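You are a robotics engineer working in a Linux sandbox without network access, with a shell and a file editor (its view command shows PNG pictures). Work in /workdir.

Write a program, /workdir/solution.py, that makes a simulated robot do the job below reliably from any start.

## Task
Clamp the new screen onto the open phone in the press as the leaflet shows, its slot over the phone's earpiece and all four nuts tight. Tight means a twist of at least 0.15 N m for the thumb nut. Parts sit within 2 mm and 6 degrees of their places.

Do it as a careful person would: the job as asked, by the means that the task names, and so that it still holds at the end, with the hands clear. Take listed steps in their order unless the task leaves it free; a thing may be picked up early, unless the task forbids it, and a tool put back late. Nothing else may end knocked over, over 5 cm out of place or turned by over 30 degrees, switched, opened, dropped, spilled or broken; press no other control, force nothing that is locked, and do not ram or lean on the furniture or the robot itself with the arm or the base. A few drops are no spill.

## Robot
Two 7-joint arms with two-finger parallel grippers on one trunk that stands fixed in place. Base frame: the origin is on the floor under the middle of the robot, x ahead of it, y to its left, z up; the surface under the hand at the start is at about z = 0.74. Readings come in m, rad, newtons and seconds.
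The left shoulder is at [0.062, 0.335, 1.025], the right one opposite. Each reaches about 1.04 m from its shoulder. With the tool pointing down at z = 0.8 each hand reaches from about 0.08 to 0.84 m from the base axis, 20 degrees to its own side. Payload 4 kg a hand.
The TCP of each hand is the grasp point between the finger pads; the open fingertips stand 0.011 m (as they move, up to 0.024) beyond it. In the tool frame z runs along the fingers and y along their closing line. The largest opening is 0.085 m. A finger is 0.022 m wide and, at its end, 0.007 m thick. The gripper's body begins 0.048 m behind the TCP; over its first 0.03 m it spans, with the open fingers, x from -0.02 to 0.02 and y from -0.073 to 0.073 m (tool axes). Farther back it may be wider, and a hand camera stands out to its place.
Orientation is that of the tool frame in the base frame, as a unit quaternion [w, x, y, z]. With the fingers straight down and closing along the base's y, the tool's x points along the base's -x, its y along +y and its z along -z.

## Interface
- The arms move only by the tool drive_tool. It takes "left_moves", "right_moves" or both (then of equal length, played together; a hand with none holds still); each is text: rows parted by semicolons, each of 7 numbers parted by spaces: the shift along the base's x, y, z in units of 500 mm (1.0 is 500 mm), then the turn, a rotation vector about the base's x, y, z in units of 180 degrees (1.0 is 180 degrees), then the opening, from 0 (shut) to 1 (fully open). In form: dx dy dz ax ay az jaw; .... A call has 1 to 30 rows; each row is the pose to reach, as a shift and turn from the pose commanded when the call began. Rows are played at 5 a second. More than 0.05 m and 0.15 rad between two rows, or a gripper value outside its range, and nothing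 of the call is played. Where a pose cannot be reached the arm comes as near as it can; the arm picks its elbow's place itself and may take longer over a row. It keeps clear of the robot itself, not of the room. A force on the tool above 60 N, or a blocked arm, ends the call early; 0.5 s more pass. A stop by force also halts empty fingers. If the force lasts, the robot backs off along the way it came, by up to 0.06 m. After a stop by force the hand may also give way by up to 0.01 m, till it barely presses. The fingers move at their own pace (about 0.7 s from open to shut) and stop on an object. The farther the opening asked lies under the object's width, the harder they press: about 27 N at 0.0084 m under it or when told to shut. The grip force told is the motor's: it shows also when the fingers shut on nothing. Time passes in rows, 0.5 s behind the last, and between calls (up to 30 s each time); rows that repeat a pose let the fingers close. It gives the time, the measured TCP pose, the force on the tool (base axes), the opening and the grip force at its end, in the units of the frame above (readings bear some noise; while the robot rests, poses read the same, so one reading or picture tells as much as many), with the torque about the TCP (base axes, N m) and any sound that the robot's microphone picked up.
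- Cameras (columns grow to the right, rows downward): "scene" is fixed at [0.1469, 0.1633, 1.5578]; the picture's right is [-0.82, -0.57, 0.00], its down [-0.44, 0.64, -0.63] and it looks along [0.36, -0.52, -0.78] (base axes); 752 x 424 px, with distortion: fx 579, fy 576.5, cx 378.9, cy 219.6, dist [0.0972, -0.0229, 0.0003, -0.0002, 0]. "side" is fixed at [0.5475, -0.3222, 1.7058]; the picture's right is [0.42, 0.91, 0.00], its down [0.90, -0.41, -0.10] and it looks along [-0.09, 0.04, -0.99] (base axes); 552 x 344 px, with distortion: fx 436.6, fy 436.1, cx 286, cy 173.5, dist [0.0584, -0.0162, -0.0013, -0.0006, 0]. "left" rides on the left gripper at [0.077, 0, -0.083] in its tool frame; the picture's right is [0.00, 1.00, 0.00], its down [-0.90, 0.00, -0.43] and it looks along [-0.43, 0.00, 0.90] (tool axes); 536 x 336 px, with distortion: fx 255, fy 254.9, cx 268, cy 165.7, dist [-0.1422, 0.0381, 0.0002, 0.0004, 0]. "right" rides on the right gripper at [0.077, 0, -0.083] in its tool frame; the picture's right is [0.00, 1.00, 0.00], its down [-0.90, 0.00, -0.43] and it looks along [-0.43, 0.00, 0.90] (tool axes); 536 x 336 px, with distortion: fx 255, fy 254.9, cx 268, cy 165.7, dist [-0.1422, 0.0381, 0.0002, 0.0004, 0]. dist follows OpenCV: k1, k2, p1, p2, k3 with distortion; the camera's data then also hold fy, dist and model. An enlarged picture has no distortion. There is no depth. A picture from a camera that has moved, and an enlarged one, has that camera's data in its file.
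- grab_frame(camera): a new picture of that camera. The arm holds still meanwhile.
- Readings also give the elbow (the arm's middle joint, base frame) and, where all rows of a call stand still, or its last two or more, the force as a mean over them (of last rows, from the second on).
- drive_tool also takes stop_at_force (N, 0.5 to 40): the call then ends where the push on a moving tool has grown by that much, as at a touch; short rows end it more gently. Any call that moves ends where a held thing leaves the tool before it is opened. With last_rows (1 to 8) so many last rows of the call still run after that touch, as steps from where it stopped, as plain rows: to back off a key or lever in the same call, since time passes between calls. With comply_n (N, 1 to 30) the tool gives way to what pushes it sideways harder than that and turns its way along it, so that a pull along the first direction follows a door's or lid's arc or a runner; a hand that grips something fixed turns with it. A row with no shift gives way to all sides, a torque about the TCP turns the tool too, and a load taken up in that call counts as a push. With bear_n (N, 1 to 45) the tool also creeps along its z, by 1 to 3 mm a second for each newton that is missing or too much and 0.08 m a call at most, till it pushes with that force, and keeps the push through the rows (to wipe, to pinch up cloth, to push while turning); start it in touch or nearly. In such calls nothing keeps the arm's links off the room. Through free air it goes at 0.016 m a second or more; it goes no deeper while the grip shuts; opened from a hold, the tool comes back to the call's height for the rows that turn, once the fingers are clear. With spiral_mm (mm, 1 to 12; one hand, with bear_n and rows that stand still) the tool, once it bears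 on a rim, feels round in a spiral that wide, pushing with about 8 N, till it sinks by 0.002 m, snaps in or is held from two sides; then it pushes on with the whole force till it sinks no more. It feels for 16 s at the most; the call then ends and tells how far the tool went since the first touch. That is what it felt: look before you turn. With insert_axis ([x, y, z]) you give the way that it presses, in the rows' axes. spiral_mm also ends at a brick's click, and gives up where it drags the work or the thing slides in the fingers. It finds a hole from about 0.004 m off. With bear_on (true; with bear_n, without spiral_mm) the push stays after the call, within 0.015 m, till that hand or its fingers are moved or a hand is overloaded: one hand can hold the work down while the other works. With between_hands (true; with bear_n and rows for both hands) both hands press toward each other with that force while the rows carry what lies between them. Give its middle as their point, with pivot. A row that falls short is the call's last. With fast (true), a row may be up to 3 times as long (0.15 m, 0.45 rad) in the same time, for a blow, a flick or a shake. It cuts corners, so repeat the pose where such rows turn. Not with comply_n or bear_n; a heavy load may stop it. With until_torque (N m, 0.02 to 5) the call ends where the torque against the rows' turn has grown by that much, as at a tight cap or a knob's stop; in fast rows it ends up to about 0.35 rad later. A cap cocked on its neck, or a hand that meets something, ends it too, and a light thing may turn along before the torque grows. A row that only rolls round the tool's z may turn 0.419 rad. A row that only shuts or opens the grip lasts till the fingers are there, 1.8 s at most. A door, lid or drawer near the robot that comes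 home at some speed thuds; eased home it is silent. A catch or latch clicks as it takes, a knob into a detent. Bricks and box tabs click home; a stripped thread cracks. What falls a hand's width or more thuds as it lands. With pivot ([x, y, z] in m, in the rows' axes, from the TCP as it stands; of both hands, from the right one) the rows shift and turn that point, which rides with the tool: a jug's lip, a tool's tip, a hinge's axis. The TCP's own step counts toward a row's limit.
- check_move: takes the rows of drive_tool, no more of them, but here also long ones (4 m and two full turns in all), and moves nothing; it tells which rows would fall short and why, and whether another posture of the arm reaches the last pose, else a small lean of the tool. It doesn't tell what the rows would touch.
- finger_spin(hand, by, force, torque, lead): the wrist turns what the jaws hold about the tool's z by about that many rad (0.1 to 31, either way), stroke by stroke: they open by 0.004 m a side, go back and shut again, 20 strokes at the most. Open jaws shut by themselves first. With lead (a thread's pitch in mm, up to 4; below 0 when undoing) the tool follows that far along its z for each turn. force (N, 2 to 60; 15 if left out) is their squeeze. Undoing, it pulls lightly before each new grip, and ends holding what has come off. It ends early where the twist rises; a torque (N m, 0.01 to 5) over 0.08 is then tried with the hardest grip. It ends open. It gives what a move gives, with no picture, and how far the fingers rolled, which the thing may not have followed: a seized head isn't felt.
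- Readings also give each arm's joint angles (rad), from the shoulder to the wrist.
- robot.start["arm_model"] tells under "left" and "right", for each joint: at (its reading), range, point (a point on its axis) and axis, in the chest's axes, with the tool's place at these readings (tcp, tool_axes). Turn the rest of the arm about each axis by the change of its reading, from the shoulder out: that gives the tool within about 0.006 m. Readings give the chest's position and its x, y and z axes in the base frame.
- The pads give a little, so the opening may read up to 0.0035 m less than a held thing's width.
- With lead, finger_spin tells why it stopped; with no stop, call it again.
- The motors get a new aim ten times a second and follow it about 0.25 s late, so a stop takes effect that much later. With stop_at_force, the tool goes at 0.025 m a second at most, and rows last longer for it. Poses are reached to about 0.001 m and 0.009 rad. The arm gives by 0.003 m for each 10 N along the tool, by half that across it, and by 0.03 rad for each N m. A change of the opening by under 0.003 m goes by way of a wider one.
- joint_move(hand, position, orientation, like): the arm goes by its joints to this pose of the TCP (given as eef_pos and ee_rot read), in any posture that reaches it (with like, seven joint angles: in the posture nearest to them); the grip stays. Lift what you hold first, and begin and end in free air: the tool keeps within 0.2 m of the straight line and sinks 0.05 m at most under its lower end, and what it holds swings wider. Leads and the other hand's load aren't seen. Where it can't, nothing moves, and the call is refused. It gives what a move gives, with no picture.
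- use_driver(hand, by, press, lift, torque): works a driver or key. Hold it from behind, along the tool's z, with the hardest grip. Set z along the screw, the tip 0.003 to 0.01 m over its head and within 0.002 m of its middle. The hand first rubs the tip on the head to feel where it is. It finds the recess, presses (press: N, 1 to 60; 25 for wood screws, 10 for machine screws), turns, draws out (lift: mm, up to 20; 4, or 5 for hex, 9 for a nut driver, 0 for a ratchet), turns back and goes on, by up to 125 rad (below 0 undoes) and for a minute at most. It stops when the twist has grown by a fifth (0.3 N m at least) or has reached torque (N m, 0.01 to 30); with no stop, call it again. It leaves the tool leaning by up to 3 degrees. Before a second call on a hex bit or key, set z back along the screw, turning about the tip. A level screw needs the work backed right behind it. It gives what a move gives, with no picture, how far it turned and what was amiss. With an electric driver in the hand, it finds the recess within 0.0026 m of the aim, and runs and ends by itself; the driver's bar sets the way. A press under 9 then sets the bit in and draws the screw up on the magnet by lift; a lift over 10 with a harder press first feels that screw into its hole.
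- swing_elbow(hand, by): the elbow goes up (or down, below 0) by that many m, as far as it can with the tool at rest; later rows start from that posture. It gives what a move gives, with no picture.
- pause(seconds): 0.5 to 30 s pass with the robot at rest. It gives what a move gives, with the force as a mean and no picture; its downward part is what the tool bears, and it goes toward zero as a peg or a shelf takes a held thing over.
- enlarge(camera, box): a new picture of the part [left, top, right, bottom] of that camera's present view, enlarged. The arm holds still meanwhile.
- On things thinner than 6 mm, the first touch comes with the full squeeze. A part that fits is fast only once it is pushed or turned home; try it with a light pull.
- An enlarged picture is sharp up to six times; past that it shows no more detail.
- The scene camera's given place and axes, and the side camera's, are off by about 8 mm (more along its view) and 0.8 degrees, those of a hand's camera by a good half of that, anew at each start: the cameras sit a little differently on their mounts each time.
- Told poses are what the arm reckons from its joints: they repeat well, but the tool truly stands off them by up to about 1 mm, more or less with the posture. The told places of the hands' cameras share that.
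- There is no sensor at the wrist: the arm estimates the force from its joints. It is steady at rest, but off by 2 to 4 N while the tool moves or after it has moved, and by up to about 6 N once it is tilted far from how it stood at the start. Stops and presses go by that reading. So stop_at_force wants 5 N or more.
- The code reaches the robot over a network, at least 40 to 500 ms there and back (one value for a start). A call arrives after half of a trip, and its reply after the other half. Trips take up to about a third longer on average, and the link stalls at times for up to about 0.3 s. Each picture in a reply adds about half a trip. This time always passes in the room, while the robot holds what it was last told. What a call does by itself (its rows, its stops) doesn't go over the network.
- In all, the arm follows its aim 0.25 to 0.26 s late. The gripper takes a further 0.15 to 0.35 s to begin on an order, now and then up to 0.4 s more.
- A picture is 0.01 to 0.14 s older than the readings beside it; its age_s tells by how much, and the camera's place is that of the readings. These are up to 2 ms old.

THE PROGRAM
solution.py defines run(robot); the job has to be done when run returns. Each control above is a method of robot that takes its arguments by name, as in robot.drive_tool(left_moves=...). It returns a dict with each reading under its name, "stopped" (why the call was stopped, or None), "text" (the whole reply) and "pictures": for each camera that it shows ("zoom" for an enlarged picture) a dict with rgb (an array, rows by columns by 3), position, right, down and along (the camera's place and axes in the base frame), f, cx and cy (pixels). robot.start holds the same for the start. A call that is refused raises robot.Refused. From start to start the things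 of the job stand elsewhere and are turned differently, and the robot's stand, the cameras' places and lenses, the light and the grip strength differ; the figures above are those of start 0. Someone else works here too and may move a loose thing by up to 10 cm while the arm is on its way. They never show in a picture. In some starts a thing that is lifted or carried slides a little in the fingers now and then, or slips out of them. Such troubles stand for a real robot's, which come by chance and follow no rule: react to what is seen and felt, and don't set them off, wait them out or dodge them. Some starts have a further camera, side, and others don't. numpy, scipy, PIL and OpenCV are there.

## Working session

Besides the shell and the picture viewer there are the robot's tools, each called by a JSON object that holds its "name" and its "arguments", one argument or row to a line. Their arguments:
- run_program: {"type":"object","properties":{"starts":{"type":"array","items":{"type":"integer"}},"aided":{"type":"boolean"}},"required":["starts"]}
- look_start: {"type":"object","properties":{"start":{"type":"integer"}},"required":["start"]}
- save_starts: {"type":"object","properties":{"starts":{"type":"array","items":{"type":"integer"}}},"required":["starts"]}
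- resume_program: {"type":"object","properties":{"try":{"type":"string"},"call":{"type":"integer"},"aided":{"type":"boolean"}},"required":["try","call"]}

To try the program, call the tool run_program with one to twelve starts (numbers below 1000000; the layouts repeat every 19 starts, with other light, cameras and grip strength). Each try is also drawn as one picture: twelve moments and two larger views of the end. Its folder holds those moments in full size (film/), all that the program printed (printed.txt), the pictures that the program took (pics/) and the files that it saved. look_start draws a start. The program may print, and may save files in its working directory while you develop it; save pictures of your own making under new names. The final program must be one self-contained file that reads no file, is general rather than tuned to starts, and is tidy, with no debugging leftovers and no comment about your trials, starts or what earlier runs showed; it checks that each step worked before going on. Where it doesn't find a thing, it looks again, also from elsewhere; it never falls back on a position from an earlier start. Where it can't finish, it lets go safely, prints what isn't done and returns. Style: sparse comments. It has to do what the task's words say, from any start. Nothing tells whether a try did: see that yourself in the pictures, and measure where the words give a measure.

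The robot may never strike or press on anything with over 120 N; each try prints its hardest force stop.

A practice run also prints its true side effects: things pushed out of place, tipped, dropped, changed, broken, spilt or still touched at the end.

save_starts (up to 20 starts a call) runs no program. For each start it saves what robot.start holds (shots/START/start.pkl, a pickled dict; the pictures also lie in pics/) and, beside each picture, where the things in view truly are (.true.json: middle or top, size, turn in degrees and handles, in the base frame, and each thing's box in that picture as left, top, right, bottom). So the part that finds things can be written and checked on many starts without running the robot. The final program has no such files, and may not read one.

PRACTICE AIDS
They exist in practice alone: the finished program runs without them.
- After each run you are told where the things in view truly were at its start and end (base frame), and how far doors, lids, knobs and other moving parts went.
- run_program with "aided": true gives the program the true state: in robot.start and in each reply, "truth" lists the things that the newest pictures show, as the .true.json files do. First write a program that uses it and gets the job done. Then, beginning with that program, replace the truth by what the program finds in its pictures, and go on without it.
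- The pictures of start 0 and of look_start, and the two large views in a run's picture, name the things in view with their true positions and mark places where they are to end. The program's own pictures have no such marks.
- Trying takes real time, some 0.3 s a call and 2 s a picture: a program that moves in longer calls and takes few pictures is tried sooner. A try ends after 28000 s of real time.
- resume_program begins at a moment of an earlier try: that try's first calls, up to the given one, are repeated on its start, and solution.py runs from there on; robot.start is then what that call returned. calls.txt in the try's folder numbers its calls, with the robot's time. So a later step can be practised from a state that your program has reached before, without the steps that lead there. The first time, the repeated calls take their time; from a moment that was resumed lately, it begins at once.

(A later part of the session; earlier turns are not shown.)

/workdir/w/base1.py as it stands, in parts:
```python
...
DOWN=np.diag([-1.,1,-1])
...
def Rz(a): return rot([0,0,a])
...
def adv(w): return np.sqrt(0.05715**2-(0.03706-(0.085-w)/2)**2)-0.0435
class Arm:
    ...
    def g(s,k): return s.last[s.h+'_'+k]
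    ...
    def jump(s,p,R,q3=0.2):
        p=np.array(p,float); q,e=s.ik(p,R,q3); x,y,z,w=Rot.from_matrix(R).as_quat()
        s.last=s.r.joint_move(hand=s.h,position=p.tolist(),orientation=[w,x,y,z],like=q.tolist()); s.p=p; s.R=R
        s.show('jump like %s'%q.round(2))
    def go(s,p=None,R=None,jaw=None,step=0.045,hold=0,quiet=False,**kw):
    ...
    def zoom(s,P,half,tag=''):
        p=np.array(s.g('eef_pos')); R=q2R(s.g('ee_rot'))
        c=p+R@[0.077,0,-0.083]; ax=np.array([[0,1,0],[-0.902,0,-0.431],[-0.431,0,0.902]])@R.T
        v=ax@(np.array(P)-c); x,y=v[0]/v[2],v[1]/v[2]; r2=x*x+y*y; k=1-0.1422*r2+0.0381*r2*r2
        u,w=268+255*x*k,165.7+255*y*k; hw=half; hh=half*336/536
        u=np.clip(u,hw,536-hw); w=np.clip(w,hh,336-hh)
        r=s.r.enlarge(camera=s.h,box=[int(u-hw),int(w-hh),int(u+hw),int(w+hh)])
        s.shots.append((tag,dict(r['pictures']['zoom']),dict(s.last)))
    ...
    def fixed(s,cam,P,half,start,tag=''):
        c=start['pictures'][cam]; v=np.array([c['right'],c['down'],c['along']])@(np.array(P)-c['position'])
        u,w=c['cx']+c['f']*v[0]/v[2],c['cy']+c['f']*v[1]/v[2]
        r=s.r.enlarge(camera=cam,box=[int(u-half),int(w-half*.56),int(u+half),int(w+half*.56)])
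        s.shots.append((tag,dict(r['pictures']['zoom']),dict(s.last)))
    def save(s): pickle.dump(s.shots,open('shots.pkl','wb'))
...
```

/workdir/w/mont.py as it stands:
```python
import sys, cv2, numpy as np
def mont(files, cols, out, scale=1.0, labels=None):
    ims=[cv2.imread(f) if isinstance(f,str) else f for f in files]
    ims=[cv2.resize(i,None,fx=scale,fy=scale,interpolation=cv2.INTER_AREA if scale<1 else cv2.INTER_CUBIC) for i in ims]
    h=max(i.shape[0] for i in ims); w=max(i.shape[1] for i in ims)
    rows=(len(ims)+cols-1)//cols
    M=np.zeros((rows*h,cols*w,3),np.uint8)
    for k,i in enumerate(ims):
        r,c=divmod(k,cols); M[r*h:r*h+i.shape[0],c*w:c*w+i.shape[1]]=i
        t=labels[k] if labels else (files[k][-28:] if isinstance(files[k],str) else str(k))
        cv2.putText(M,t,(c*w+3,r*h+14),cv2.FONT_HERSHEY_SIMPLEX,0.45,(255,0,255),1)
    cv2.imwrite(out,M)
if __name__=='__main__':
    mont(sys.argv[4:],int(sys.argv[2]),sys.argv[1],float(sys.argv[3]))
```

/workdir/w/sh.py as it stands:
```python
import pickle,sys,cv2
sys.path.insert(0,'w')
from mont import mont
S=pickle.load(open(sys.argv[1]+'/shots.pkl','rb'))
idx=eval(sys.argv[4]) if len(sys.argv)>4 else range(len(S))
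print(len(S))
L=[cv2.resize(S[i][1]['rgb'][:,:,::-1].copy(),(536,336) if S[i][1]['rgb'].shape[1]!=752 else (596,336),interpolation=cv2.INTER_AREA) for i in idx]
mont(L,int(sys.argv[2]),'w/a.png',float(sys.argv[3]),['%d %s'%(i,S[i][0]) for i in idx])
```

View /workdir/w/a.png

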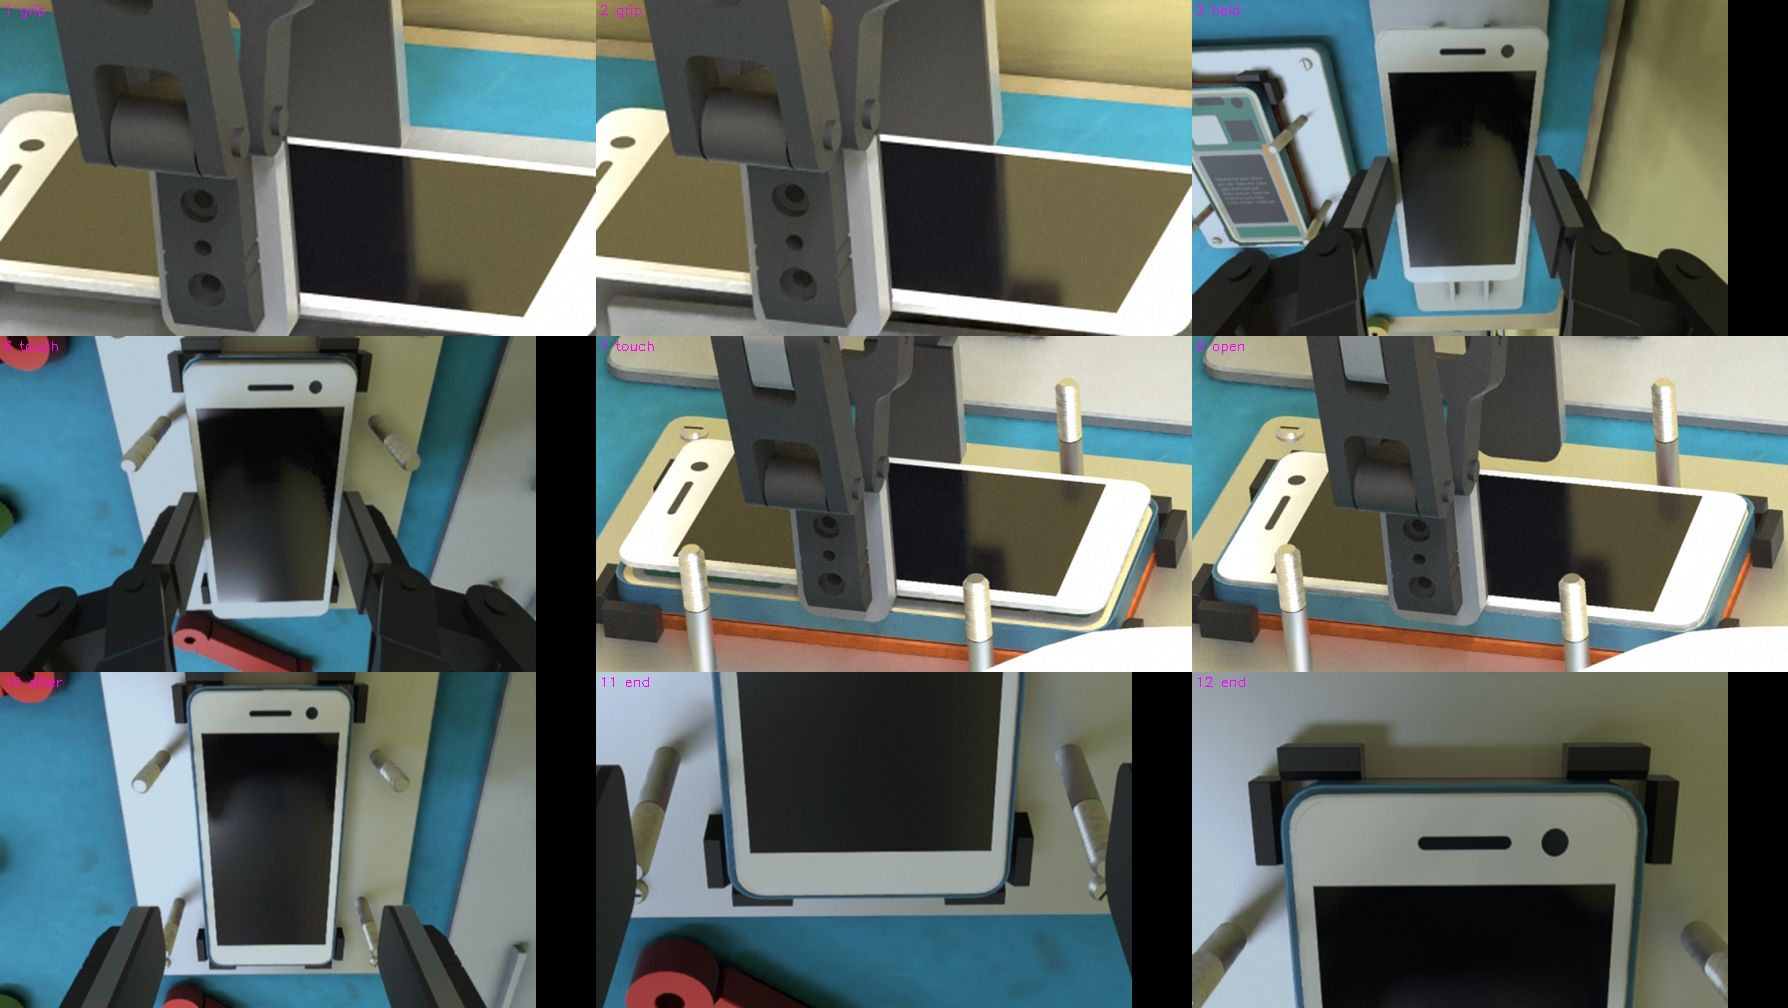

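```bash
cd /workdir; cut -c1-200 runs/006_start9/printed.txt | sed -n 1,60p; sed -n '/^def run/,$p' runs/006_start9/solution.py
```

```text
t 6.2 err [ 1.  -1.2 -0.2] [ 0.  0. -2.] pos [0.381, 0.4188, 1.0998] F [0.1, -0.8, -1.4] op 0.0851 0.1 q [-1.29  0.68 -1.87  1.61  0.65  1.73  2.6 ]   
t 9.9 err [-0.2  0.4 -0.1] [-2. -2.  1.] pos [0.5708, -0.3036, 0.8389] F [0.0, 1.2, 0.3] op 0.0851 0.0 q [ 0.25  0.7   0.32  1.58 -0.26  0.9  -2.67]  jump like [ 0.23  0.7   0.3   1.57 -0.25  0.9  -2.
t 14.4 err [ 0.3 -0.3 -0.2] [ 1.  1. -1.] pos [0.5713, -0.3043, 0.8388] F [1.0, 0.2, 0.7] op 0.0851 0.0 q [ 0.23  0.7   0.31  1.57 -0.25  0.91 -1.41]  jump like [ 0.23  0.7   0.3   1.57 -0.25  0.9  -1
t 19.7 err [-0.2  0.1  0.2] [ 0.  0. -0.] pos [0.5708, -0.3039, 0.8392] F [-1.3, 1.0, -0.4] op 0.0851 0.1 q [ 0.22  0.7   0.28  1.57 -0.22  0.9   0.13]  jump like [ 0.23  0.7   0.3   1.57 -0.25  0.9  
t 25.1 err [-0.2 -0.3 -0.3] [-1. -1.  1.] pos [0.5708, -0.3043, 0.8387] F [0.3, -0.8, 0.7] op 0.0851 0.1 q [ 0.23  0.7   0.3   1.58 -0.24  0.9   1.72]  jump like [ 0.23  0.7   0.3   1.57 -0.25  0.9   
t 30.6 err [-0.3  0.2 -0.4] [-2. -2. -2.] pos [0.5707, -0.3038, 0.9236] F [0.1, 0.0, -2.0] op 0.0851 0.0 q [ 0.23  0.59  0.3   1.47 -0.18  1.11  0.1 ]  jump like [ 0.23  0.59  0.3   1.47 -0.18  1.11  
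t 32.0 err [ 0.2  0.1 -0.2] [-4. -4. -2.] pos [0.5212, -0.2439, 0.8738] F [1.2, -1.8, -0.2] op 0.0851 0.0 q [ 0.37  0.56  0.28  1.7  -0.18  0.9  -0.02]  jump like [ 0.38  0.57  0.3   1.69 -0.2   0.91 
t 33.6 err [ 0.1  0.1 -0.3] [ 0.  0. -2.] pos [0.6011, -0.3639, 0.8737] F [-0.1, 0.9, -0.8] op 0.0851 0.0 q [ 0.11  0.71  0.3   1.42 -0.23  1.05  0.24]  jump like [ 0.11  0.71  0.3   1.41 -0.23  1.05 
t 43.0 err [ 0.5 -0.3  0.1] [-4. -3.  1.] pos [0.6215, -0.3043, 0.9241] F [-0.5, -0.3, -1.5] op 0.0851 0.0 q [ 0.23  0.7   0.34  1.26 -0.23  1.21 -2.72]  jump like [ 0.2   0.7   0.3   1.26 -0.2   1.21
t 44.2 err [ 0.4 -0.3  0.1] [-4. -3.  1.] pos [0.6214, -0.3043, 0.9241] F [-0.9, -0.4, -1.3] op 0.0851 0.1 q [ 0.23  0.7   0.34  1.26 -0.23  1.21 -2.72]   
t 53.3 err [0.4 0.5 0.1] [ 2.  2. -2.] pos [0.5714, -0.3035, 0.8141] F [0.2, 0.6, 1.5] op 0.0851 0.1 q [ 0.22  0.74  0.28  1.59 -0.26  0.85  0.16]  jump like [ 0.23  0.74  0.3   1.59 -0.27  0.84  0.17
t 55.8 err [0.4 0.5 0.2] [ 2.  2. -2.] pos [0.5714, -0.3035, 0.8142] F [0.6, 0.7, 1.5] op 0.0 34.0 q [ 0.22  0.74  0.28  1.59 -0.26  0.85  0.16]   
t 56.7 err [-0.2 -0.1  0.1] [ 2.  4. -2.] pos [0.5708, -0.3041, 0.7841] F [-1.0, -1.1, -0.9] op 0.0 33.1 q [ 0.21  0.79  0.27  1.61 -0.27  0.78  0.17]   
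t 59.0 err [0. 0. 0.] [0. 0. 0.] pos [0.571, -0.3036, 0.7779] F [-0.2, 0.8, 1.7] op 0.0 34.2 q [ 0.21  0.8   0.26  1.61 -0.27  0.76  0.18] stopped in row 9 (right hand): the force on the tool changed 
t 60.0 err [0. 0. 0.] [0. 0. 0.] pos [0.571, -0.3036, 0.7779] F [-0.5, 0.8, 1.3] op 0.0 33.9 q [ 0.21  0.8   0.26  1.61 -0.27  0.76  0.18]  pause 
t 61.2 err [0.  0.  0.5] [0. 0. 0.] pos [0.571, -0.3036, 0.7779] F [-0.7, 0.4, 1.7] op 0.0 33.5 q [ 0.21  0.8   0.26  1.61 -0.27  0.76  0.18]   
t 62.3 err [0. 0. 1.] [0. 0. 0.] pos [0.571, -0.3036, 0.7779] F [0.2, -0.1, 4.0] op 0.0 33.4 q [ 0.21  0.8   0.26  1.61 -0.27  0.76  0.18]   
t 63.5 err [0.  0.  1.5] [0. 0. 0.] pos [0.571, -0.3036, 0.7779] F [0.3, -0.4, 3.8] op 0.0 33.7 q [ 0.21  0.8   0.26  1.61 -0.27  0.76  0.18]   
t 64.7 err [0. 0. 2.] [0. 0. 0.] pos [0.571, -0.3036, 0.7779] F [-1.1, -0.5, 6.2] op 0.0 33.9 q [ 0.21  0.8   0.26  1.62 -0.27  0.76  0.18]   
t 65.8 err [0.  0.  2.5] [0. 0. 0.] pos [0.571, -0.3036, 0.7779] F [-1.1, -0.8, 6.3] op 0.0 33.6 q [ 0.21  0.8   0.26  1.62 -0.27  0.76  0.18]   
t 66.6 err [ 0.   0.3 -0.4] [0. 0. 0.] pos [0.571, -0.3037, 0.8136] F [-0.4, 1.6, 1.4] op 0.0 34.1 q [ 0.22  0.74  0.28  1.59 -0.25  0.84  0.16]   
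t 68.1 err [ 0.5 -0.9 -0.1] [0. 0. 0.] pos [0.5715, -0.3049, 0.8139] F [0.0, -0.4, -1.0] op 0.03 0.1 q [ 0.22  0.74  0.28  1.59 -0.25  0.84  0.16]   
t 69.8 err [ 0.6 -0.9 -0.1] [0. 0. 0.] pos [0.5716, -0.3049, 0.8139] F [-1.1, 0.4, -0.1] op 0.0581 0.0 q [ 0.22  0.74  0.28  1.59 -0.25  0.84  0.16]   
t 71.6 err [ 0.5 -0.9 -0.1] [0. 0. 0.] pos [0.5715, -0.3049, 0.8139] F [-0.7, 0.2, 0.0] op 0.0848 0.0 q [ 0.22  0.74  0.28  1.59 -0.25  0.84  0.16]   
t 77.2 err [0.1 0.  0.5] [ 4. -1.  4.] pos [0.5711, -0.304, 0.8745] F [0.5, 0.3, -1.8] op 0.0848 0.1 q [ 0.24  0.65  0.31  1.54 -0.23  0.99 -1.43]  jump like [ 0.23  0.65  0.3   1.54 -0.22  0.99 -1.44
t 82.5 err [-0.3 -0.1  0.1] [-4. -2.  2.] pos [0.5707, -0.3041, 0.8741] F [1.0, 0.3, 0.6] op 0.0848 0.0 q [ 0.22  0.65  0.27  1.54 -0.19  0.98  0.11]  jump like [ 0.23  0.65  0.3   1.54 -0.22  0.99  0
t 90.0 err [ 0.3 -0.2  0.3] [-2.  0. -1.] pos [0.5053, -0.0572, 0.8303] F [0.0, 0.1, 0.6] op 0.0848 0.1 q [ 0.69  0.73  0.24  1.54 -0.2   0.9   2.44]  jump like [ 0.73  0.74  0.3   1.54 -0.26  0.9   2
t 99.8 err [ 0.   0.2 -0.2] [2. 2. 3.] pos [0.505, -0.0568, 0.8298] F [-1.3, 1.1, -0.6] op 0.0848 0.1 q [ 0.72  0.74  0.29  1.54 -0.25  0.9  -0.65]  jump like [ 0.73  0.74  0.3   1.54 -0.26  0.9  -0.6
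t 105.2 err [0.1 0.4 0.1] [ 3. -0.  6.] pos [0.5051, -0.0566, 0.8301] F [0.0, -0.4, -0.8] op 0.0848 0.1 q [ 0.74  0.74  0.33  1.54 -0.28  0.91 -2.2 ]  jump like [ 0.73  0.74  0.3   1.54 -0.26  0.9  -2
t 113.8 err [0.3 0.1 0.4] [-2.  0. -3.] pos [0.6103, -0.4469, 0.8304] F [0.5, 1.5, -0.2] op 0.0848 0.0 q [ 0.07  0.84  0.52  1.38 -0.44  1.03  0.49]  jump like [ 0.06  0.84  0.5   1.38 -0.43  1.03  0.
t 119.2 err [0.2 0.1 0.1] [ 0.  0. -6.] pos [0.6102, -0.4469, 0.8301] F [-0.8, 0.6, -0.4] op 0.0848 0.0 q [ 0.04  0.83  0.48  1.38 -0.41  1.02  2.07]  jump like [ 0.06  0.84  0.5   1.38 -0.43  1.03  2
t 121.4 err [-0.3 -0.1  0.8] [-1. -1.  3.] pos [0.4587, -0.4471, 0.8308] F [0.0, 0.2, -1.6] op 0.0848 0.1 q [ 0.17  0.61  0.66  1.94 -0.53  0.77  2.37]  jump like [ 0.19  0.62  0.7   1.94 -0.56  0.79 
t 126.8 err [0.2 0.  0.5] [ 4. -0.  4.] pos [0.4592, -0.447, 0.8305] F [-1.0, -0.6, 0.2] op 0.0848 0.1 q [ 0.17  0.61  0.67  1.93 -0.54  0.78  0.81]  jump like [ 0.19  0.62  0.7   1.93 -0.56  0.79  0.
t 128.8 err [-0.5  0.1  0.2] [-4.  3.  0.] pos [0.4405, -0.2909, 0.8302] F [0.0, -0.8, 0.9] op 0.0848 0.0 q [ 0.43  0.52  0.45  2.04 -0.35  0.66  1.19]  jump like [ 0.46  0.53  0.5   2.04 -0.4   0.67 
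t 134.0 err [-0.2 -0.2 -0.1] [ 2. -1.  4.] pos [0.4408, -0.2912, 0.8299] F [-0.2, -0.5, 0.1] op 0.0848 0.1 q [ 0.46  0.52  0.5   2.04 -0.4   0.67 -0.32]  jump like [ 0.46  0.53  0.5   2.04 -0.4   0.67
def run(robot):
    a=Arm(robot,'right'); l=Arm(robot,'left')
    l.jump([0.38,0.42,1.1],DOWN@Rz(0.0),0.0) if False else l.go([0.38,0.42,1.1])
    C=np.array([0.571,-0.304,0.754])
    for p,yaw in (([0,0,.085],0.3),([0,0,.085],1.57),([0,0,.085],3.14),([0,0,.085],4.71),([0,0,.17],3.14),([-.05,0.06,.12],3.14),([0.03,-0.06,.12],3.14),([0.05,0,.17],0.3)):
        a.jump(C+p,Rz(yaw)@DOWN,0.3)
        a.zoom(C,190 if p[2]<.1 else 130,'press')
    a.go(hold=2)
    a.jump(C+[0,0,0.06],Rz(3.14)@DOWN,0.3)
    a.go(jaw=0,hold=2)
    a.zoom(a.p-[0,0,0.02],70,'tip0')
    a.go(C+[0,0,0.03])
    a.go(C+[0,0,0.018],stop_at_force=5,step=0.001)
    r=robot.pause(seconds=0.5); a.last=r; a.show('pause')
    for k in range(5):
        a.go(a.p-[0,0,0.0005],hold=2)
    a.go(C+[0,0,0.06])
    for w in (0.03,0.058,0.085):
        a.go(jaw=w/0.085,hold=1); a.frame('jaw'); a.zoom(a.p-[0,0,0.02],150,'tip')
        a.fixed('scene',a.p+[0,0,0.03],60,robot.start,'hand')
    a.jump(C+[0,0,0.12],Rz(1.57)@DOWN,0.3)
    a.fixed('scene',a.p+[0,0,0.1],160,robot.start,'hand')
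    a.jump(C+[0,0,0.12],Rz(3.14)@DOWN,0.3)
    a.fixed('scene',a.p+[0,0,0.1],160,robot.start,'hand')
    a.jump([0.505,-0.057,0.83],Rz(np.radians(342))@DOWN,0.3); a.zoom([0.505,-0.057,0.75],150,'phone')
    a.jump([0.505,-0.057,0.83],Rz(np.radians(162))@DOWN,0.3); a.zoom([0.505,-0.057,0.75],150,'phone')
    a.jump([0.505,-0.057,0.83],Rz(np.radians(72))@DOWN,0.3); a.zoom([0.505,-0.057,0.75],150,'phone')
    a.jump([0.61,-0.447,0.83],Rz(np.radians(178))@DOWN,0.5); a.zoom([0.611,-0.447,0.755],150,'screen')
    a.jump([0.61,-0.447,0.83],Rz(np.radians(270))@DOWN,0.5); a.zoom([0.611,-0.447,0.755],150,'screen')
    a.jump([0.459,-0.447,0.83],Rz(np.radians(270))@DOWN,0.7); a.zoom([0.459,-0.447,0.755],150,'pad')
    a.jump([0.459,-0.447,0.83],Rz(np.radians(180))@DOWN,0.7); a.zoom([0.459,-0.447,0.755],150,'pad')
    a.jump([0.441,-0.291,0.83],Rz(np.radians(234))@DOWN,0.5); a.zoom([0.441,-0.291,0.75],130,'bar')
    a.jump([0.441,-0.291,0.83],Rz(np.radians(144))@DOWN,0.5); a.zoom([0.441,-0.291,0.75],130,'bar')
    a.save()
```

```bash
cd /workdir; cp w/base1.py solution.py; cat >> solution.py <<'E'
C=np.array([0.5713,-0.3043,0.7537])
def run(robot):
    a=Arm(robot,'right'); l=Arm(robot,'left')
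    l.go([0.38,0.42,1.1],quiet=True)
    R=Rz(np.pi)@DOWN
    a.jump(C+[0,0,0.06],R,0.3)
    for w in (0.085,0.07,0.055,0.04,0.025,0.012,0.0):
        h=0.0108+adv(w)
        a.go(C+[0,0,0.03],jaw=w/0.085,hold=3,quiet=True)
        a.go(C+[0,0,0.005+h],quiet=True)
        a.go(C+[0,0,-0.005+h],step=0.001,stop_at_force=5,quiet=True); z0=a.g('eef_pos')[2]
        a.go(a.p-[0,0,0.003],step=0.001,hold=2,quiet=True)
        print(w,a.g('opening'),'touch',round(1000*(z0-h-C[2]),1),'pressed',round(1000*(a.g('eef_pos')[2]-h-C[2]),1),a.g('contact_force'),a.g('wrist_torque'),time.time()%10000)
E
(for i in $(seq 1 100); do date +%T; ps -eo pid,pcpu,rss,cmd --sort=-pcpu | head -4 | cut -c1-150; sleep 4; done > /tmp/ps.log 2>&1 &)
```

```text
(no output)
```

{"name": "run_program", "arguments": {
  "starts": [9,28,47]
}}

```text
start 9: the program ran to its end; ended at 58 s after 30 calls; force stops 0; side effects: none; picture: runs/012_start9/film.png
truly, at the start (base frame, m): press pad middle [0.459, -0.447, 0.755], turned -88.0 degrees; open phone middle [0.505, -0.057, 0.746], turned 72.0 degrees; new screen middle [0.611, -0.447, 0.754], turned -92.0 degrees; pressure bar middle [0.637, -0.174, 0.748], turned 87.0 degrees; pressure bar middle [0.441, -0.291, 0.748], turned -126.0 degrees; thumb nut middle [0.46, -0.156, 0.749], turned 69.0 degrees; thumb nut middle [0.4, -0.145, 0.749], turned -169.0 degrees; thumb nut middle [0.368, -0.353, 0.747], turned -16.0 degrees; thumb nut middle [0.553, -0.165, 0.749], turned 174.0 degrees; yellow patch lead middle [0.488, 0.025, 0.742]; white patch lead middle [0.489, 0.133, 0.742]; yellow usb plug middle [0.607, 0.003, 0.744], turned -90.0 degrees; long parts mat middle [0.535, -0.447, 0.747], turned -90.0 degrees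; yellow barrel plug middle [0.608, 0.047, 0.745], turned -90.0 degrees; white usb plug middle [0.607, 0.111, 0.744], turned -90.0 degrees; blue patch lead middle [0.488, 0.241, 0.743]
truly, at the end (base frame, m): press pad middle [0.459, -0.447, 0.755], turned -88.0 degrees; open phone middle [0.505, -0.057, 0.746], turned 72.0 degrees; new screen middle [0.611, -0.447, 0.754], turned -92.0 degrees; pressure bar middle [0.637, -0.174, 0.748], turned 87.0 degrees; pressure bar middle [0.441, -0.291, 0.748], turned -126.0 degrees; thumb nut middle [0.46, -0.156, 0.749], turned 69.0 degrees; thumb nut middle [0.4, -0.145, 0.749], turned -169.0 degrees; thumb nut middle [0.368, -0.353, 0.747], turned -16.0 degrees; thumb nut middle [0.553, -0.165, 0.749], turned 174.0 degrees; long parts mat middle [0.535, -0.447, 0.747], turned -90.0 degrees; leaflet middle [0.791, -0.29, 0.875], turned -90.0 degrees; yellow usb plug middle [0.607, 0.003, 0.744], turned -90.0 degrees; yellow patch lead middle [0.488, 0.025, 0.742]; yellow barrel plug middle [0.608, 0.047, 0.745], turned -90.0 degrees; blue patch lead middle [0.488, 0.241, 0.743]; white usb plug middle [0.607, 0.111, 0.744], turned -90.0 degrees
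t 14.9 err [-0.1  0.3  0.2] [ 2. -4.  0.] pos [0.5712, -0.304, 0.8139] F [-0.7, 0.1, 0.2] op 0.0851 0.0 q [ 0.22  0.74  0.28  1.6  -0.26  0.84  0.16]  jump like [ 0.23  0.74  0.3   1.59 -0.27  0.84  0.18] 
0.085 0.0851 touch 0.3 pressed 0.3 [-2.5, 0.5, 6.0] [-0.3, -0.03, -0.16] 5063.349061965942
0.07 0.0713 touch 0.2 pressed 0.1 [-1.7, -0.8, 7.8] [0.07, -0.04, -0.23] 5068.315936088562
0.055 0.0554 touch 0.4 pressed 0.3 [-1.2, -1.5, 8.7] [0.11, 0.08, -0.21] 5073.888021230698
0.04 0.0403 touch 0.2 pressed 0.1 [-1.6, -0.6, 6.9] [-0.08, -0.13, -0.19] 5078.594006538391
0.025 0.0248 touch 0.4 pressed 0.4 [-3.4, -0.6, 6.5] [-0.06, -0.22, -0.13] 5083.021486759186
0.012 0.0116 touch 0.4 pressed 0.4 [0.0, 0.6, 6.0] [-0.28, 0.33, -0.21] 5087.783859729767
0.0 0.0 touch 0.3 pressed 0.3 [-1.1, 0.2, 7.5] [-0.08, 0.03, -0.29] 5093.149256944656

start 28: the program ran to its end; ended at 57 s after 30 calls; force stops 0; side effects: none; picture: runs/012_start28/film.png
truly, at the start (base frame, m): press pad middle [0.459, -0.447, 0.755], turned -88.0 degrees; open phone middle [0.505, -0.057, 0.746], turned 72.0 degrees; new screen middle [0.611, -0.447, 0.754], turned -92.0 degrees; pressure bar middle [0.637, -0.174, 0.748], turned 87.0 degrees; pressure bar middle [0.441, -0.291, 0.748], turned -126.0 degrees; thumb nut middle [0.46, -0.156, 0.749], turned 69.0 degrees; thumb nut middle [0.4, -0.145, 0.749], turned -169.0 degrees; thumb nut middle [0.368, -0.353, 0.747], turned -16.0 degrees; thumb nut middle [0.553, -0.165, 0.749], turned 174.0 degrees; yellow patch lead middle [0.488, 0.025, 0.742]; long parts mat middle [0.535, -0.447, 0.747], turned -90.0 degrees; white patch lead middle [0.489, 0.133, 0.742]; yellow usb plug middle [0.607, 0.003, 0.744], turned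 -90.0 degrees; yellow barrel plug middle [0.608, 0.047, 0.745], turned -90.0 degrees
truly, at the end (base frame, m): press pad middle [0.459, -0.447, 0.755], turned -88.0 degrees; open phone middle [0.505, -0.057, 0.746], turned 72.0 degrees; new screen middle [0.611, -0.447, 0.754], turned -92.0 degrees; pressure bar middle [0.637, -0.174, 0.748], turned 87.0 degrees; pressure bar middle [0.441, -0.291, 0.748], turned -126.0 degrees; thumb nut middle [0.46, -0.156, 0.749], turned 69.0 degrees; thumb nut middle [0.4, -0.145, 0.749], turned -169.0 degrees; thumb nut middle [0.368, -0.353, 0.747], turned -16.0 degrees; thumb nut middle [0.553, -0.165, 0.749], turned 174.0 degrees; long parts mat middle [0.535, -0.447, 0.747], turned -90.0 degrees; leaflet middle [0.791, -0.29, 0.875], turned -90.0 degrees; yellow usb plug middle [0.607, 0.003, 0.744], turned -90.0 degrees; yellow patch lead middle [0.488, 0.025, 0.742]; yellow barrel plug middle [0.608, 0.047, 0.745], turned -90.0 degrees; blue patch lead middle [0.488, 0.241, 0.743]; white usb plug middle [0.607, 0.111, 0.744], turned -90.0 degrees
t 12.8 err [ 0.   0.2 -0.4] [0. 0. 2.] pos [0.5713, -0.3041, 0.8133] F [0.9, 0.7, 0.5] op 0.0853 0.0 q [ 0.23  0.74  0.29  1.6  -0.26  0.84  0.17]  jump like [ 0.23  0.74  0.3   1.59 -0.27  0.84  0.18] 
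0.085 0.0853 touch 0.5 pressed 0.4 [-2.3, 0.4, 6.4] [-0.1, -0.11, 0.14] 5063.297451257706
0.07 0.0704 touch 0.2 pressed 0.1 [-1.2, 0.2, 6.7] [-0.06, 0.08, 0.16] 5069.726633310318
0.055 0.0556 touch 0.4 pressed 0.3 [-1.9, 0.1, 4.8] [0.02, -0.08, 0.28] 5075.224745512009
0.04 0.0396 touch 0.2 pressed 0.1 [-0.8, -0.4, 5.8] [0.06, 0.19, 0.17] 5079.902614831924
0.025 0.0252 touch -0.0 pressed -0.0 [-2.0, -0.4, 5.2] [0.09, 0.02, 0.15] 5084.588068246841
0.012 0.0125 touch 0.1 pressed 0.1 [0.1, 0.8, 5.9] [-0.02, 0.38, 0.28] 5089.343868970871
0.0 0.0 touch 0.2 pressed 0.1 [-0.7, 2.1, 7.7] [-0.25, 0.16, 0.23] 5095.82296705246

start 47: the program ran to its end; ended at 67 s after 30 calls; force stops 0; side effects: none; picture: runs/012_start47/film.png
truly, at the start (base frame, m): press pad middle [0.459, -0.447, 0.755], turned -88.0 degrees; open phone middle [0.505, -0.057, 0.746], turned 72.0 degrees; new screen middle [0.611, -0.447, 0.754], turned -92.0 degrees; pressure bar middle [0.637, -0.174, 0.748], turned 87.0 degrees; pressure bar middle [0.441, -0.291, 0.748], turned -126.0 degrees; thumb nut middle [0.46, -0.156, 0.749], turned 69.0 degrees; thumb nut middle [0.4, -0.145, 0.749], turned -169.0 degrees; thumb nut middle [0.368, -0.353, 0.747], turned -16.0 degrees; thumb nut middle [0.553, -0.165, 0.749], turned 174.0 degrees; long parts mat middle [0.535, -0.447, 0.747], turned -90.0 degrees; yellow patch lead middle [0.488, 0.025, 0.742]; white patch lead middle [0.489, 0.133, 0.742]; yellow usb plug middle [0.607, 0.003, 0.744], turned -90.0 degrees; yellow barrel plug middle [0.608, 0.047, 0.745], turned -90.0 degrees; white usb plug middle [0.607, 0.111, 0.744], turned -90.0 degrees
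truly, at the end (base frame, m): press pad middle [0.459, -0.447, 0.755], turned -88.0 degrees; open phone middle [0.505, -0.057, 0.746], turned 72.0 degrees; new screen middle [0.611, -0.447, 0.754], turned -92.0 degrees; pressure bar middle [0.637, -0.174, 0.748], turned 87.0 degrees; pressure bar middle [0.441, -0.291, 0.748], turned -126.0 degrees; thumb nut middle [0.46, -0.156, 0.749], turned 69.0 degrees; thumb nut middle [0.4, -0.145, 0.749], turned -169.0 degrees; thumb nut middle [0.368, -0.353, 0.747], turned -16.0 degrees; thumb nut middle [0.553, -0.165, 0.749], turned 174.0 degrees; long parts mat middle [0.535, -0.447, 0.747], turned -90.0 degrees; leaflet middle [0.791, -0.29, 0.875], turned -90.0 degrees; yellow usb plug middle [0.607, 0.003, 0.744], turned -90.0 degrees; yellow patch lead middle [0.488, 0.025, 0.742]; yellow barrel plug middle [0.608, 0.047, 0.745], turned -90.0 degrees; blue patch lead middle [0.488, 0.241, 0.743]; white usb plug middle [0.607, 0.111, 0.744], turned -90.0 degrees
t 13.6 err [-0.1  0.3 -0.1] [ 2. -2. -4.] pos [0.5712, -0.304, 0.8136] F [-0.7, -0.6, 1.1] op 0.0852 0.1 q [ 0.23  0.74  0.29  1.6  -0.26  0.84  0.17]  jump like [ 0.23  0.74  0.3   1.6  -0.27  0.84  0.18] 
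0.085 0.0852 touch 0.3 pressed 0.2 [-1.4, 0.5, 7.9] [-0.11, -0.01, -0.02] 5063.188321113586
0.07 0.0708 touch 0.2 pressed 0.1 [-2.0, -0.1, 6.3] [0.06, 0.05, 0.11] 5069.736444711685
0.055 0.0556 touch -0.0 pressed -0.1 [-2.5, -0.3, 7.2] [0.2, 0.06, 0.16] 5075.044033050537
0.04 0.0404 touch -0.1 pressed -0.2 [-1.7, 1.1, 6.9] [-0.08, 0.14, 0.21] 5080.295597791672
0.025 0.0256 touch 0.1 pressed 0.1 [-1.9, 0.9, 7.1] [-0.16, 0.08, 0.09] 5085.818188428879
0.012 0.0124 touch -0.0 pressed -0.0 [-1.6, 0.6, 6.7] [-0.01, 0.06, 0.06] 5091.055907487869
0.0 0.0 touch 0.0 pressed -0.1 [-1.3, 0.6, 6.9] [0.11, 0.07, 0.01] 5098.911342859268
```

```bash
sed -n 1,400p /tmp/ps.log | awk 'NR%40<=5'
```

```text
19:43:35
  PID %CPU   RSS CMD
    1  0.3 12836 /process_api --firecracker-init --addr 0.0.0.0:2024 --max-ws-buffer-size 32768 --block-local-connections --log-vsock-port 5002 --cont
 1666  0.2     0 [kdamond.0]
19:44:08
  PID %CPU   RSS CMD
19:44:40
  PID %CPU   RSS CMD
 1666  0.2     0 [kdamond.0]
```

```bash
cd /workdir; sed -n 52,70p runs/011_start9/calls.txt; cp w/base1.py solution.py; cat >> solution.py <<'E'
C=np.array([0.5713,-0.3043,0.7537])
def run(robot):
    st=pickle.load(open('/workdir/shots/9/start.pkl','rb'))
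    a=Arm(robot,'right',st); w=0.055; h=0.0108+adv(w); a.jaw=(w-0.005)/0.085
    R=Rz(np.pi)@DOWN; O=C+[0,0.0012,0]
    a.go(O+[0,0,0.03+h],R); a.go(O+[0,0,0.018+h],R)
    a.go(O+[0,0,0.009+h],step=0.001,stop_at_force=5); print('tip',a.p[2]-h-C[2]); a.zoom(a.p-[0,0,.02],200,'touch')
    a.go(jaw=0.062/0.085,hold=2); a.fixed('scene',C+[0,0,.012],40,st,'open')
    a.go(C+[0,0,0.075]); a.zoom(C+[0,0,.012],150,'after')
    for x in (-0.05,0.05): a.zoom(C+[x,0,.012],70,'end')
    a.go(jaw=0.03/0.085,hold=2); h=0.0108+adv(0.03)
    a.go(C+[0,0,0.019+h]); a.go(C+[0,0,0.009+h],step=0.001,stop_at_force=5); print('tip',a.p[2]-h-C[2])
    p=a.p-[0,0,0.001]
    a.go(p,hold=1); a.go(p+[0,-0.002,0],step=0.0005,hold=1); a.fixed('scene',C+[0,0,.012],40,st,'slid')
    a.go(C+[0,0,0.075]); a.zoom(C+[0,0,.012],150,'after')
    for x in (-0.05,0.05): a.zoom(C+[x,0,.012],70,'end')
    a.save()
E
```

```text
52 78.1 s drive_tool
53 79.0 s drive_tool
54 80.6 s drive_tool
55 80.7 s enlarge
56 80.8 s enlarge
57 82.5 s drive_tool
58 82.6 s enlarge
59 84.0 s drive_tool
60 84.0 s enlarge
61 85.6 s joint_move
62 85.7 s enlarge
63 86.8 s drive_tool
64 87.8 s drive_tool
65 88.7 s drive_tool
66 89.7 s drive_tool
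67 90.7 s drive_tool
68 90.7 s enlarge
69 93.0 s drive_tool
70 93.1 s enlarge
```

{"name": "resume_program", "arguments": {
  "try": "runs/011_start9",
  "call": 61
}}

```text
start 9: the program ran to its end; ended at 101 s after 20 calls; force stops 0; side effects: none; picture: runs/013_start9/film.png
truly, at the start (base frame, m): press pad middle [0.459, -0.447, 0.755], turned -88.0 degrees; open phone middle [0.505, -0.057, 0.746], turned 72.0 degrees; new screen middle [0.611, -0.447, 0.754], turned -92.0 degrees; pressure bar middle [0.637, -0.174, 0.748], turned 87.0 degrees; pressure bar middle [0.441, -0.291, 0.748], turned -126.0 degrees; thumb nut middle [0.46, -0.156, 0.749], turned 69.0 degrees; thumb nut middle [0.4, -0.145, 0.749], turned -169.0 degrees; thumb nut middle [0.368, -0.353, 0.747], turned -16.0 degrees; thumb nut middle [0.553, -0.165, 0.749], turned 174.0 degrees; yellow patch lead middle [0.488, 0.025, 0.742]; white patch lead middle [0.489, 0.133, 0.742]; yellow usb plug middle [0.607, 0.003, 0.744], turned -90.0 degrees; long parts mat middle [0.535, -0.447, 0.747], turned -90.0 degrees; yellow barrel plug middle [0.608, 0.047, 0.745], turned -90.0 degrees; white usb plug middle [0.607, 0.111, 0.744], turned -90.0 degrees; blue patch lead middle [0.488, 0.241, 0.743]
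truly, at the end (base frame, m): press pad middle [0.57, -0.305, 0.756], turned -90.0 degrees; open phone middle [0.57, -0.305, 0.762], turned -90.0 degrees; new screen middle [0.57, -0.305, 0.766], turned -90.0 degrees; pressure bar middle [0.637, -0.174, 0.748], turned 87.0 degrees; pressure bar middle [0.441, -0.291, 0.748], turned -126.0 degrees; thumb nut middle [0.46, -0.156, 0.749], turned 69.0 degrees; thumb nut middle [0.4, -0.145, 0.749], turned -169.0 degrees; thumb nut middle [0.368, -0.353, 0.747], turned -16.0 degrees; thumb nut middle [0.553, -0.165, 0.749], turned 174.0 degrees; long parts mat middle [0.535, -0.447, 0.747], turned -90.0 degrees; leaflet middle [0.791, -0.29, 0.875], turned -90.0 degrees; yellow usb plug middle [0.607, 0.003, 0.744], turned -90.0 degrees; yellow patch lead middle [0.488, 0.025, 0.742]; yellow barrel plug middle [0.608, 0.047, 0.745], turned -90.0 degrees; blue patch lead middle [0.488, 0.241, 0.743]; white usb plug middle [0.607, 0.111, 0.744], turned -90.0 degrees
t 86.4 err [ 0.2 -0.4  0.4] [ 2. -0.  2.] pos [0.5715, -0.3035, 0.8041] F [-1.0, -1.5, 0.0] op 0.0548 23.5 q [ 0.22  0.76  0.28  1.6  -0.27  0.82  0.18]   
t 87.2 err [-0.3 -0.2 -0. ] [2. 2. 2.] pos [0.571, -0.3033, 0.7917] F [0.3, -0.1, 2.3] op 0.0548 23.8 q [ 0.22  0.78  0.28  1.61 -0.27  0.79  0.18]   
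t 89.5 err [0. 0. 0.] [0. 0. 0.] pos [0.5717, -0.3032, 0.7867] F [0.0, 0.3, 1.7] op 0.0548 24.2 q [ 0.22  0.79  0.27  1.61 -0.28  0.78  0.18] stopped in row 9 (right hand): the force on the tool changed by as much as was asked; the commanded pose now lies on the row's line, as far along as the tool got  ["stopped in row 9 (right hand): the force on the tool changed by as much as was asked; the commanded pose now lies on the row's line, as far along as the tool got"]
tip 0.012979236538153138
t 91.1 err [0.1 0.  0.1] [0. 0. 0.] pos [0.5718, -0.3032, 0.7868] F [1.0, 0.9, 2.0] op 0.062 0.1 q [ 0.22  0.79  0.27  1.61 -0.28  0.78  0.18]   
t 92.0 err [-1.   0.5  0.5] [ 0. -2.  2.] pos [0.5703, -0.3038, 0.8292] F [1.5, 0.1, -2.2] op 0.062 0.0 q [ 0.22  0.72  0.29  1.59 -0.25  0.88  0.16]   
t 93.8 err [-0.6 -0.1  0.7] [ 0. -2.  2.] pos [0.5707, -0.3044, 0.8294] F [0.8, 0.4, -1.4] op 0.03 0.1 q [ 0.22  0.72  0.29  1.58 -0.25  0.88  0.16]   
t 94.5 err [ 0.1 -0.1  0.8] [ 0. -2. -0.] pos [0.5714, -0.3044, 0.7971] F [0.9, 0.1, 0.2] op 0.03 0.1 q [ 0.21  0.77  0.27  1.6  -0.26  0.8   0.17]   
t 96.7 err [0. 0. 0.] [0. 0. 0.] pos [0.5711, -0.3043, 0.7909] F [-0.6, -1.1, 1.7] op 0.03 0.0 q [ 0.21  0.78  0.27  1.61 -0.27  0.79  0.18] stopped in row 8 (right hand): the force on the tool changed by as much as was asked; the commanded pose now lies on the row's line, as far along as the tool got  ["stopped in row 8 (right hand): the force on the tool changed by as much as was asked; the commanded pose now lies on the row's line, as far along as the tool got"]
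tip 0.013555267326927578
t 97.7 err [0.2 0.  0.9] [0. 0. 0.] pos [0.5713, -0.3043, 0.7908] F [0.1, 0.0, 3.7] op 0.03 0.3 q [ 0.21  0.78  0.27  1.61 -0.27  0.79  0.18]   
t 99.5 err [0.  0.8 0.8] [0. 0. 0.] pos [0.5711, -0.3055, 0.7907] F [-2.2, 1.0, 4.0] op 0.03 0.0 q [ 0.21  0.78  0.26  1.61 -0.27  0.79  0.18]   
t 100.3 err [-0.2  0.1 -0.1] [ 0. -2. -0.] pos [0.5711, -0.3042, 0.8286] F [0.2, -1.2, -1.2] op 0.03 0.1 q [ 0.22  0.72  0.28  1.58 -0.24  0.87  0.16]
```

```bash
cd /workdir; python3 w/sh.py runs/013_start9 3 1 "[1,3,4,5,7,8]"
```

```text
9
```

View /workdir/w/a.png

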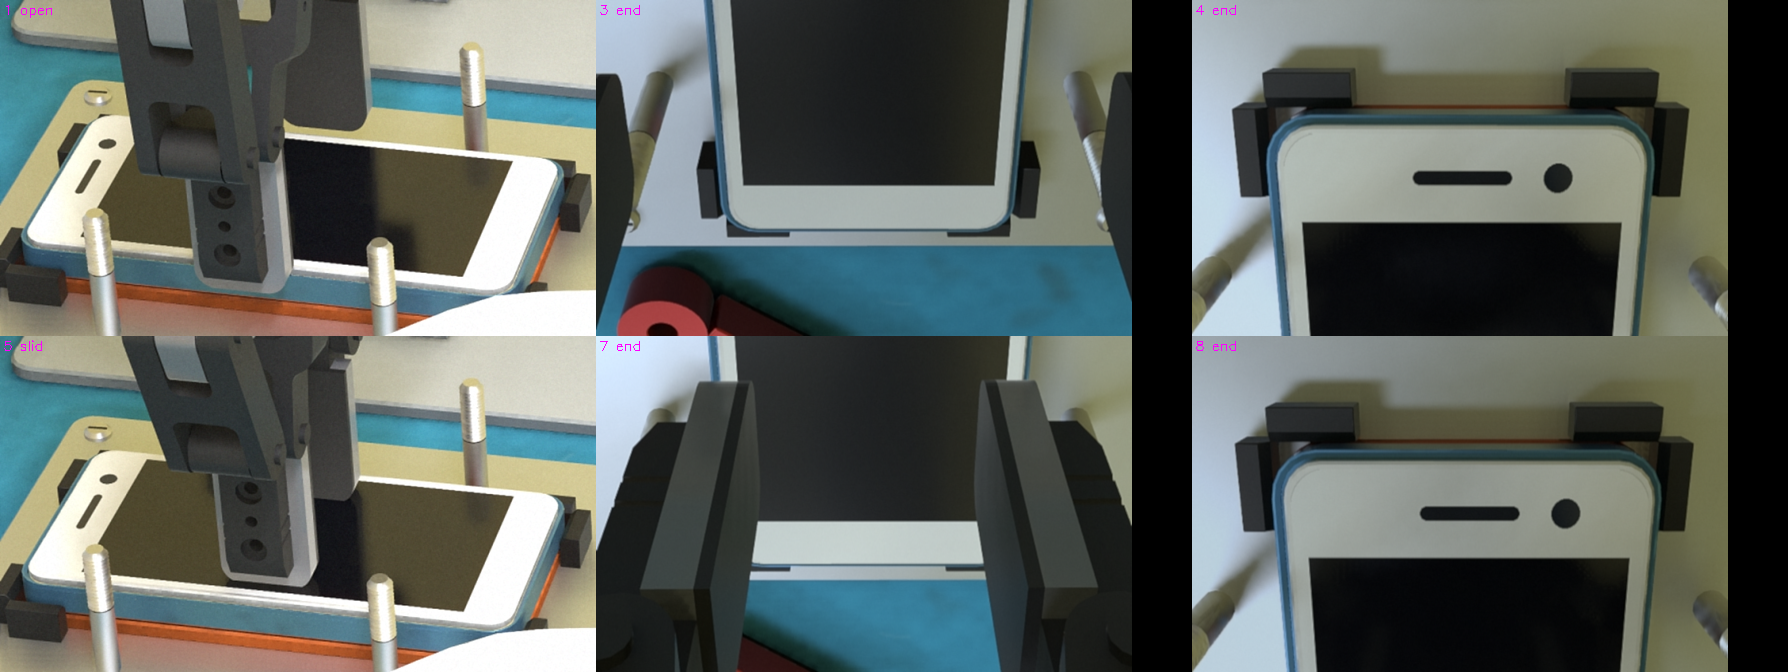

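{"name": "save_starts", "arguments": {
  "starts": [19,20,21,22,23,24,25,26,27,28,29,30,31,32,33,34,35,36,37,46]
}}

```text
shots/19: start.pkl, pics/000_scene.true.json, pics/000_right.true.json, pics/000_left.true.json, pics/000_side.true.json
shots/20: start.pkl, pics/000_scene.true.json, pics/000_right.true.json, pics/000_left.true.json, pics/000_side.true.json
shots/21: start.pkl, pics/000_scene.true.json, pics/000_right.true.json, pics/000_left.true.json, pics/000_side.true.json
shots/22: start.pkl, pics/000_scene.true.json, pics/000_right.true.json, pics/000_left.true.json, pics/000_side.true.json
shots/23: start.pkl, pics/000_scene.true.json, pics/000_right.true.json, pics/000_left.true.json, pics/000_side.true.json
shots/24: start.pkl, pics/000_scene.true.json, pics/000_right.true.json, pics/000_left.true.json, pics/000_side.true.json
shots/25: start.pkl, pics/000_scene.true.json, pics/000_right.true.json, pics/000_left.true.json, pics/000_side.true.json
shots/26: start.pkl, pics/000_scene.true.json, pics/000_right.true.json, pics/000_left.true.json, pics/000_side.true.json
shots/27: start.pkl, pics/000_scene.true.json, pics/000_right.true.json, pics/000_left.true.json, pics/000_side.true.json
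shots/28: start.pkl, pics/000_scene.true.json, pics/000_right.true.json, pics/000_left.true.json, pics/000_side.true.json
shots/29: start.pkl, pics/000_scene.true.json, pics/000_right.true.json, pics/000_left.true.json, pics/000_side.true.json
shots/30: start.pkl, pics/000_scene.true.json, pics/000_right.true.json, pics/000_left.true.json, pics/000_side.true.json
shots/31: start.pkl, pics/000_scene.true.json, pics/000_right.true.json, pics/000_left.true.json, pics/000_side.true.json
shots/32: start.pkl, pics/000_scene.true.json, pics/000_right.true.json, pics/000_left.true.json, pics/000_side.true.json
shots/33: start.pkl, pics/000_scene.true.json, pics/000_right.true.json, pics/000_left.true.json, pics/000_side.true.json
shots/34: start.pkl, pics/000_scene.true.json, pics/000_right.true.json, pics/000_left.true.json, pics/000_side.true.json
shots/35: start.pkl, pics/000_scene.true.json, pics/000_right.true.json, pics/000_left.true.json, pics/000_side.true.json
shots/36: start.pkl, pics/000_scene.true.json, pics/000_right.true.json, pics/000_left.true.json, pics/000_side.true.json
shots/37: start.pkl, pics/000_scene.true.json, pics/000_right.true.json, pics/000_left.true.json, pics/000_side.true.json
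shots/46: start.pkl, pics/000_scene.true.json, pics/000_right.true.json, pics/000_left.true.json, pics/000_side.true.json
```

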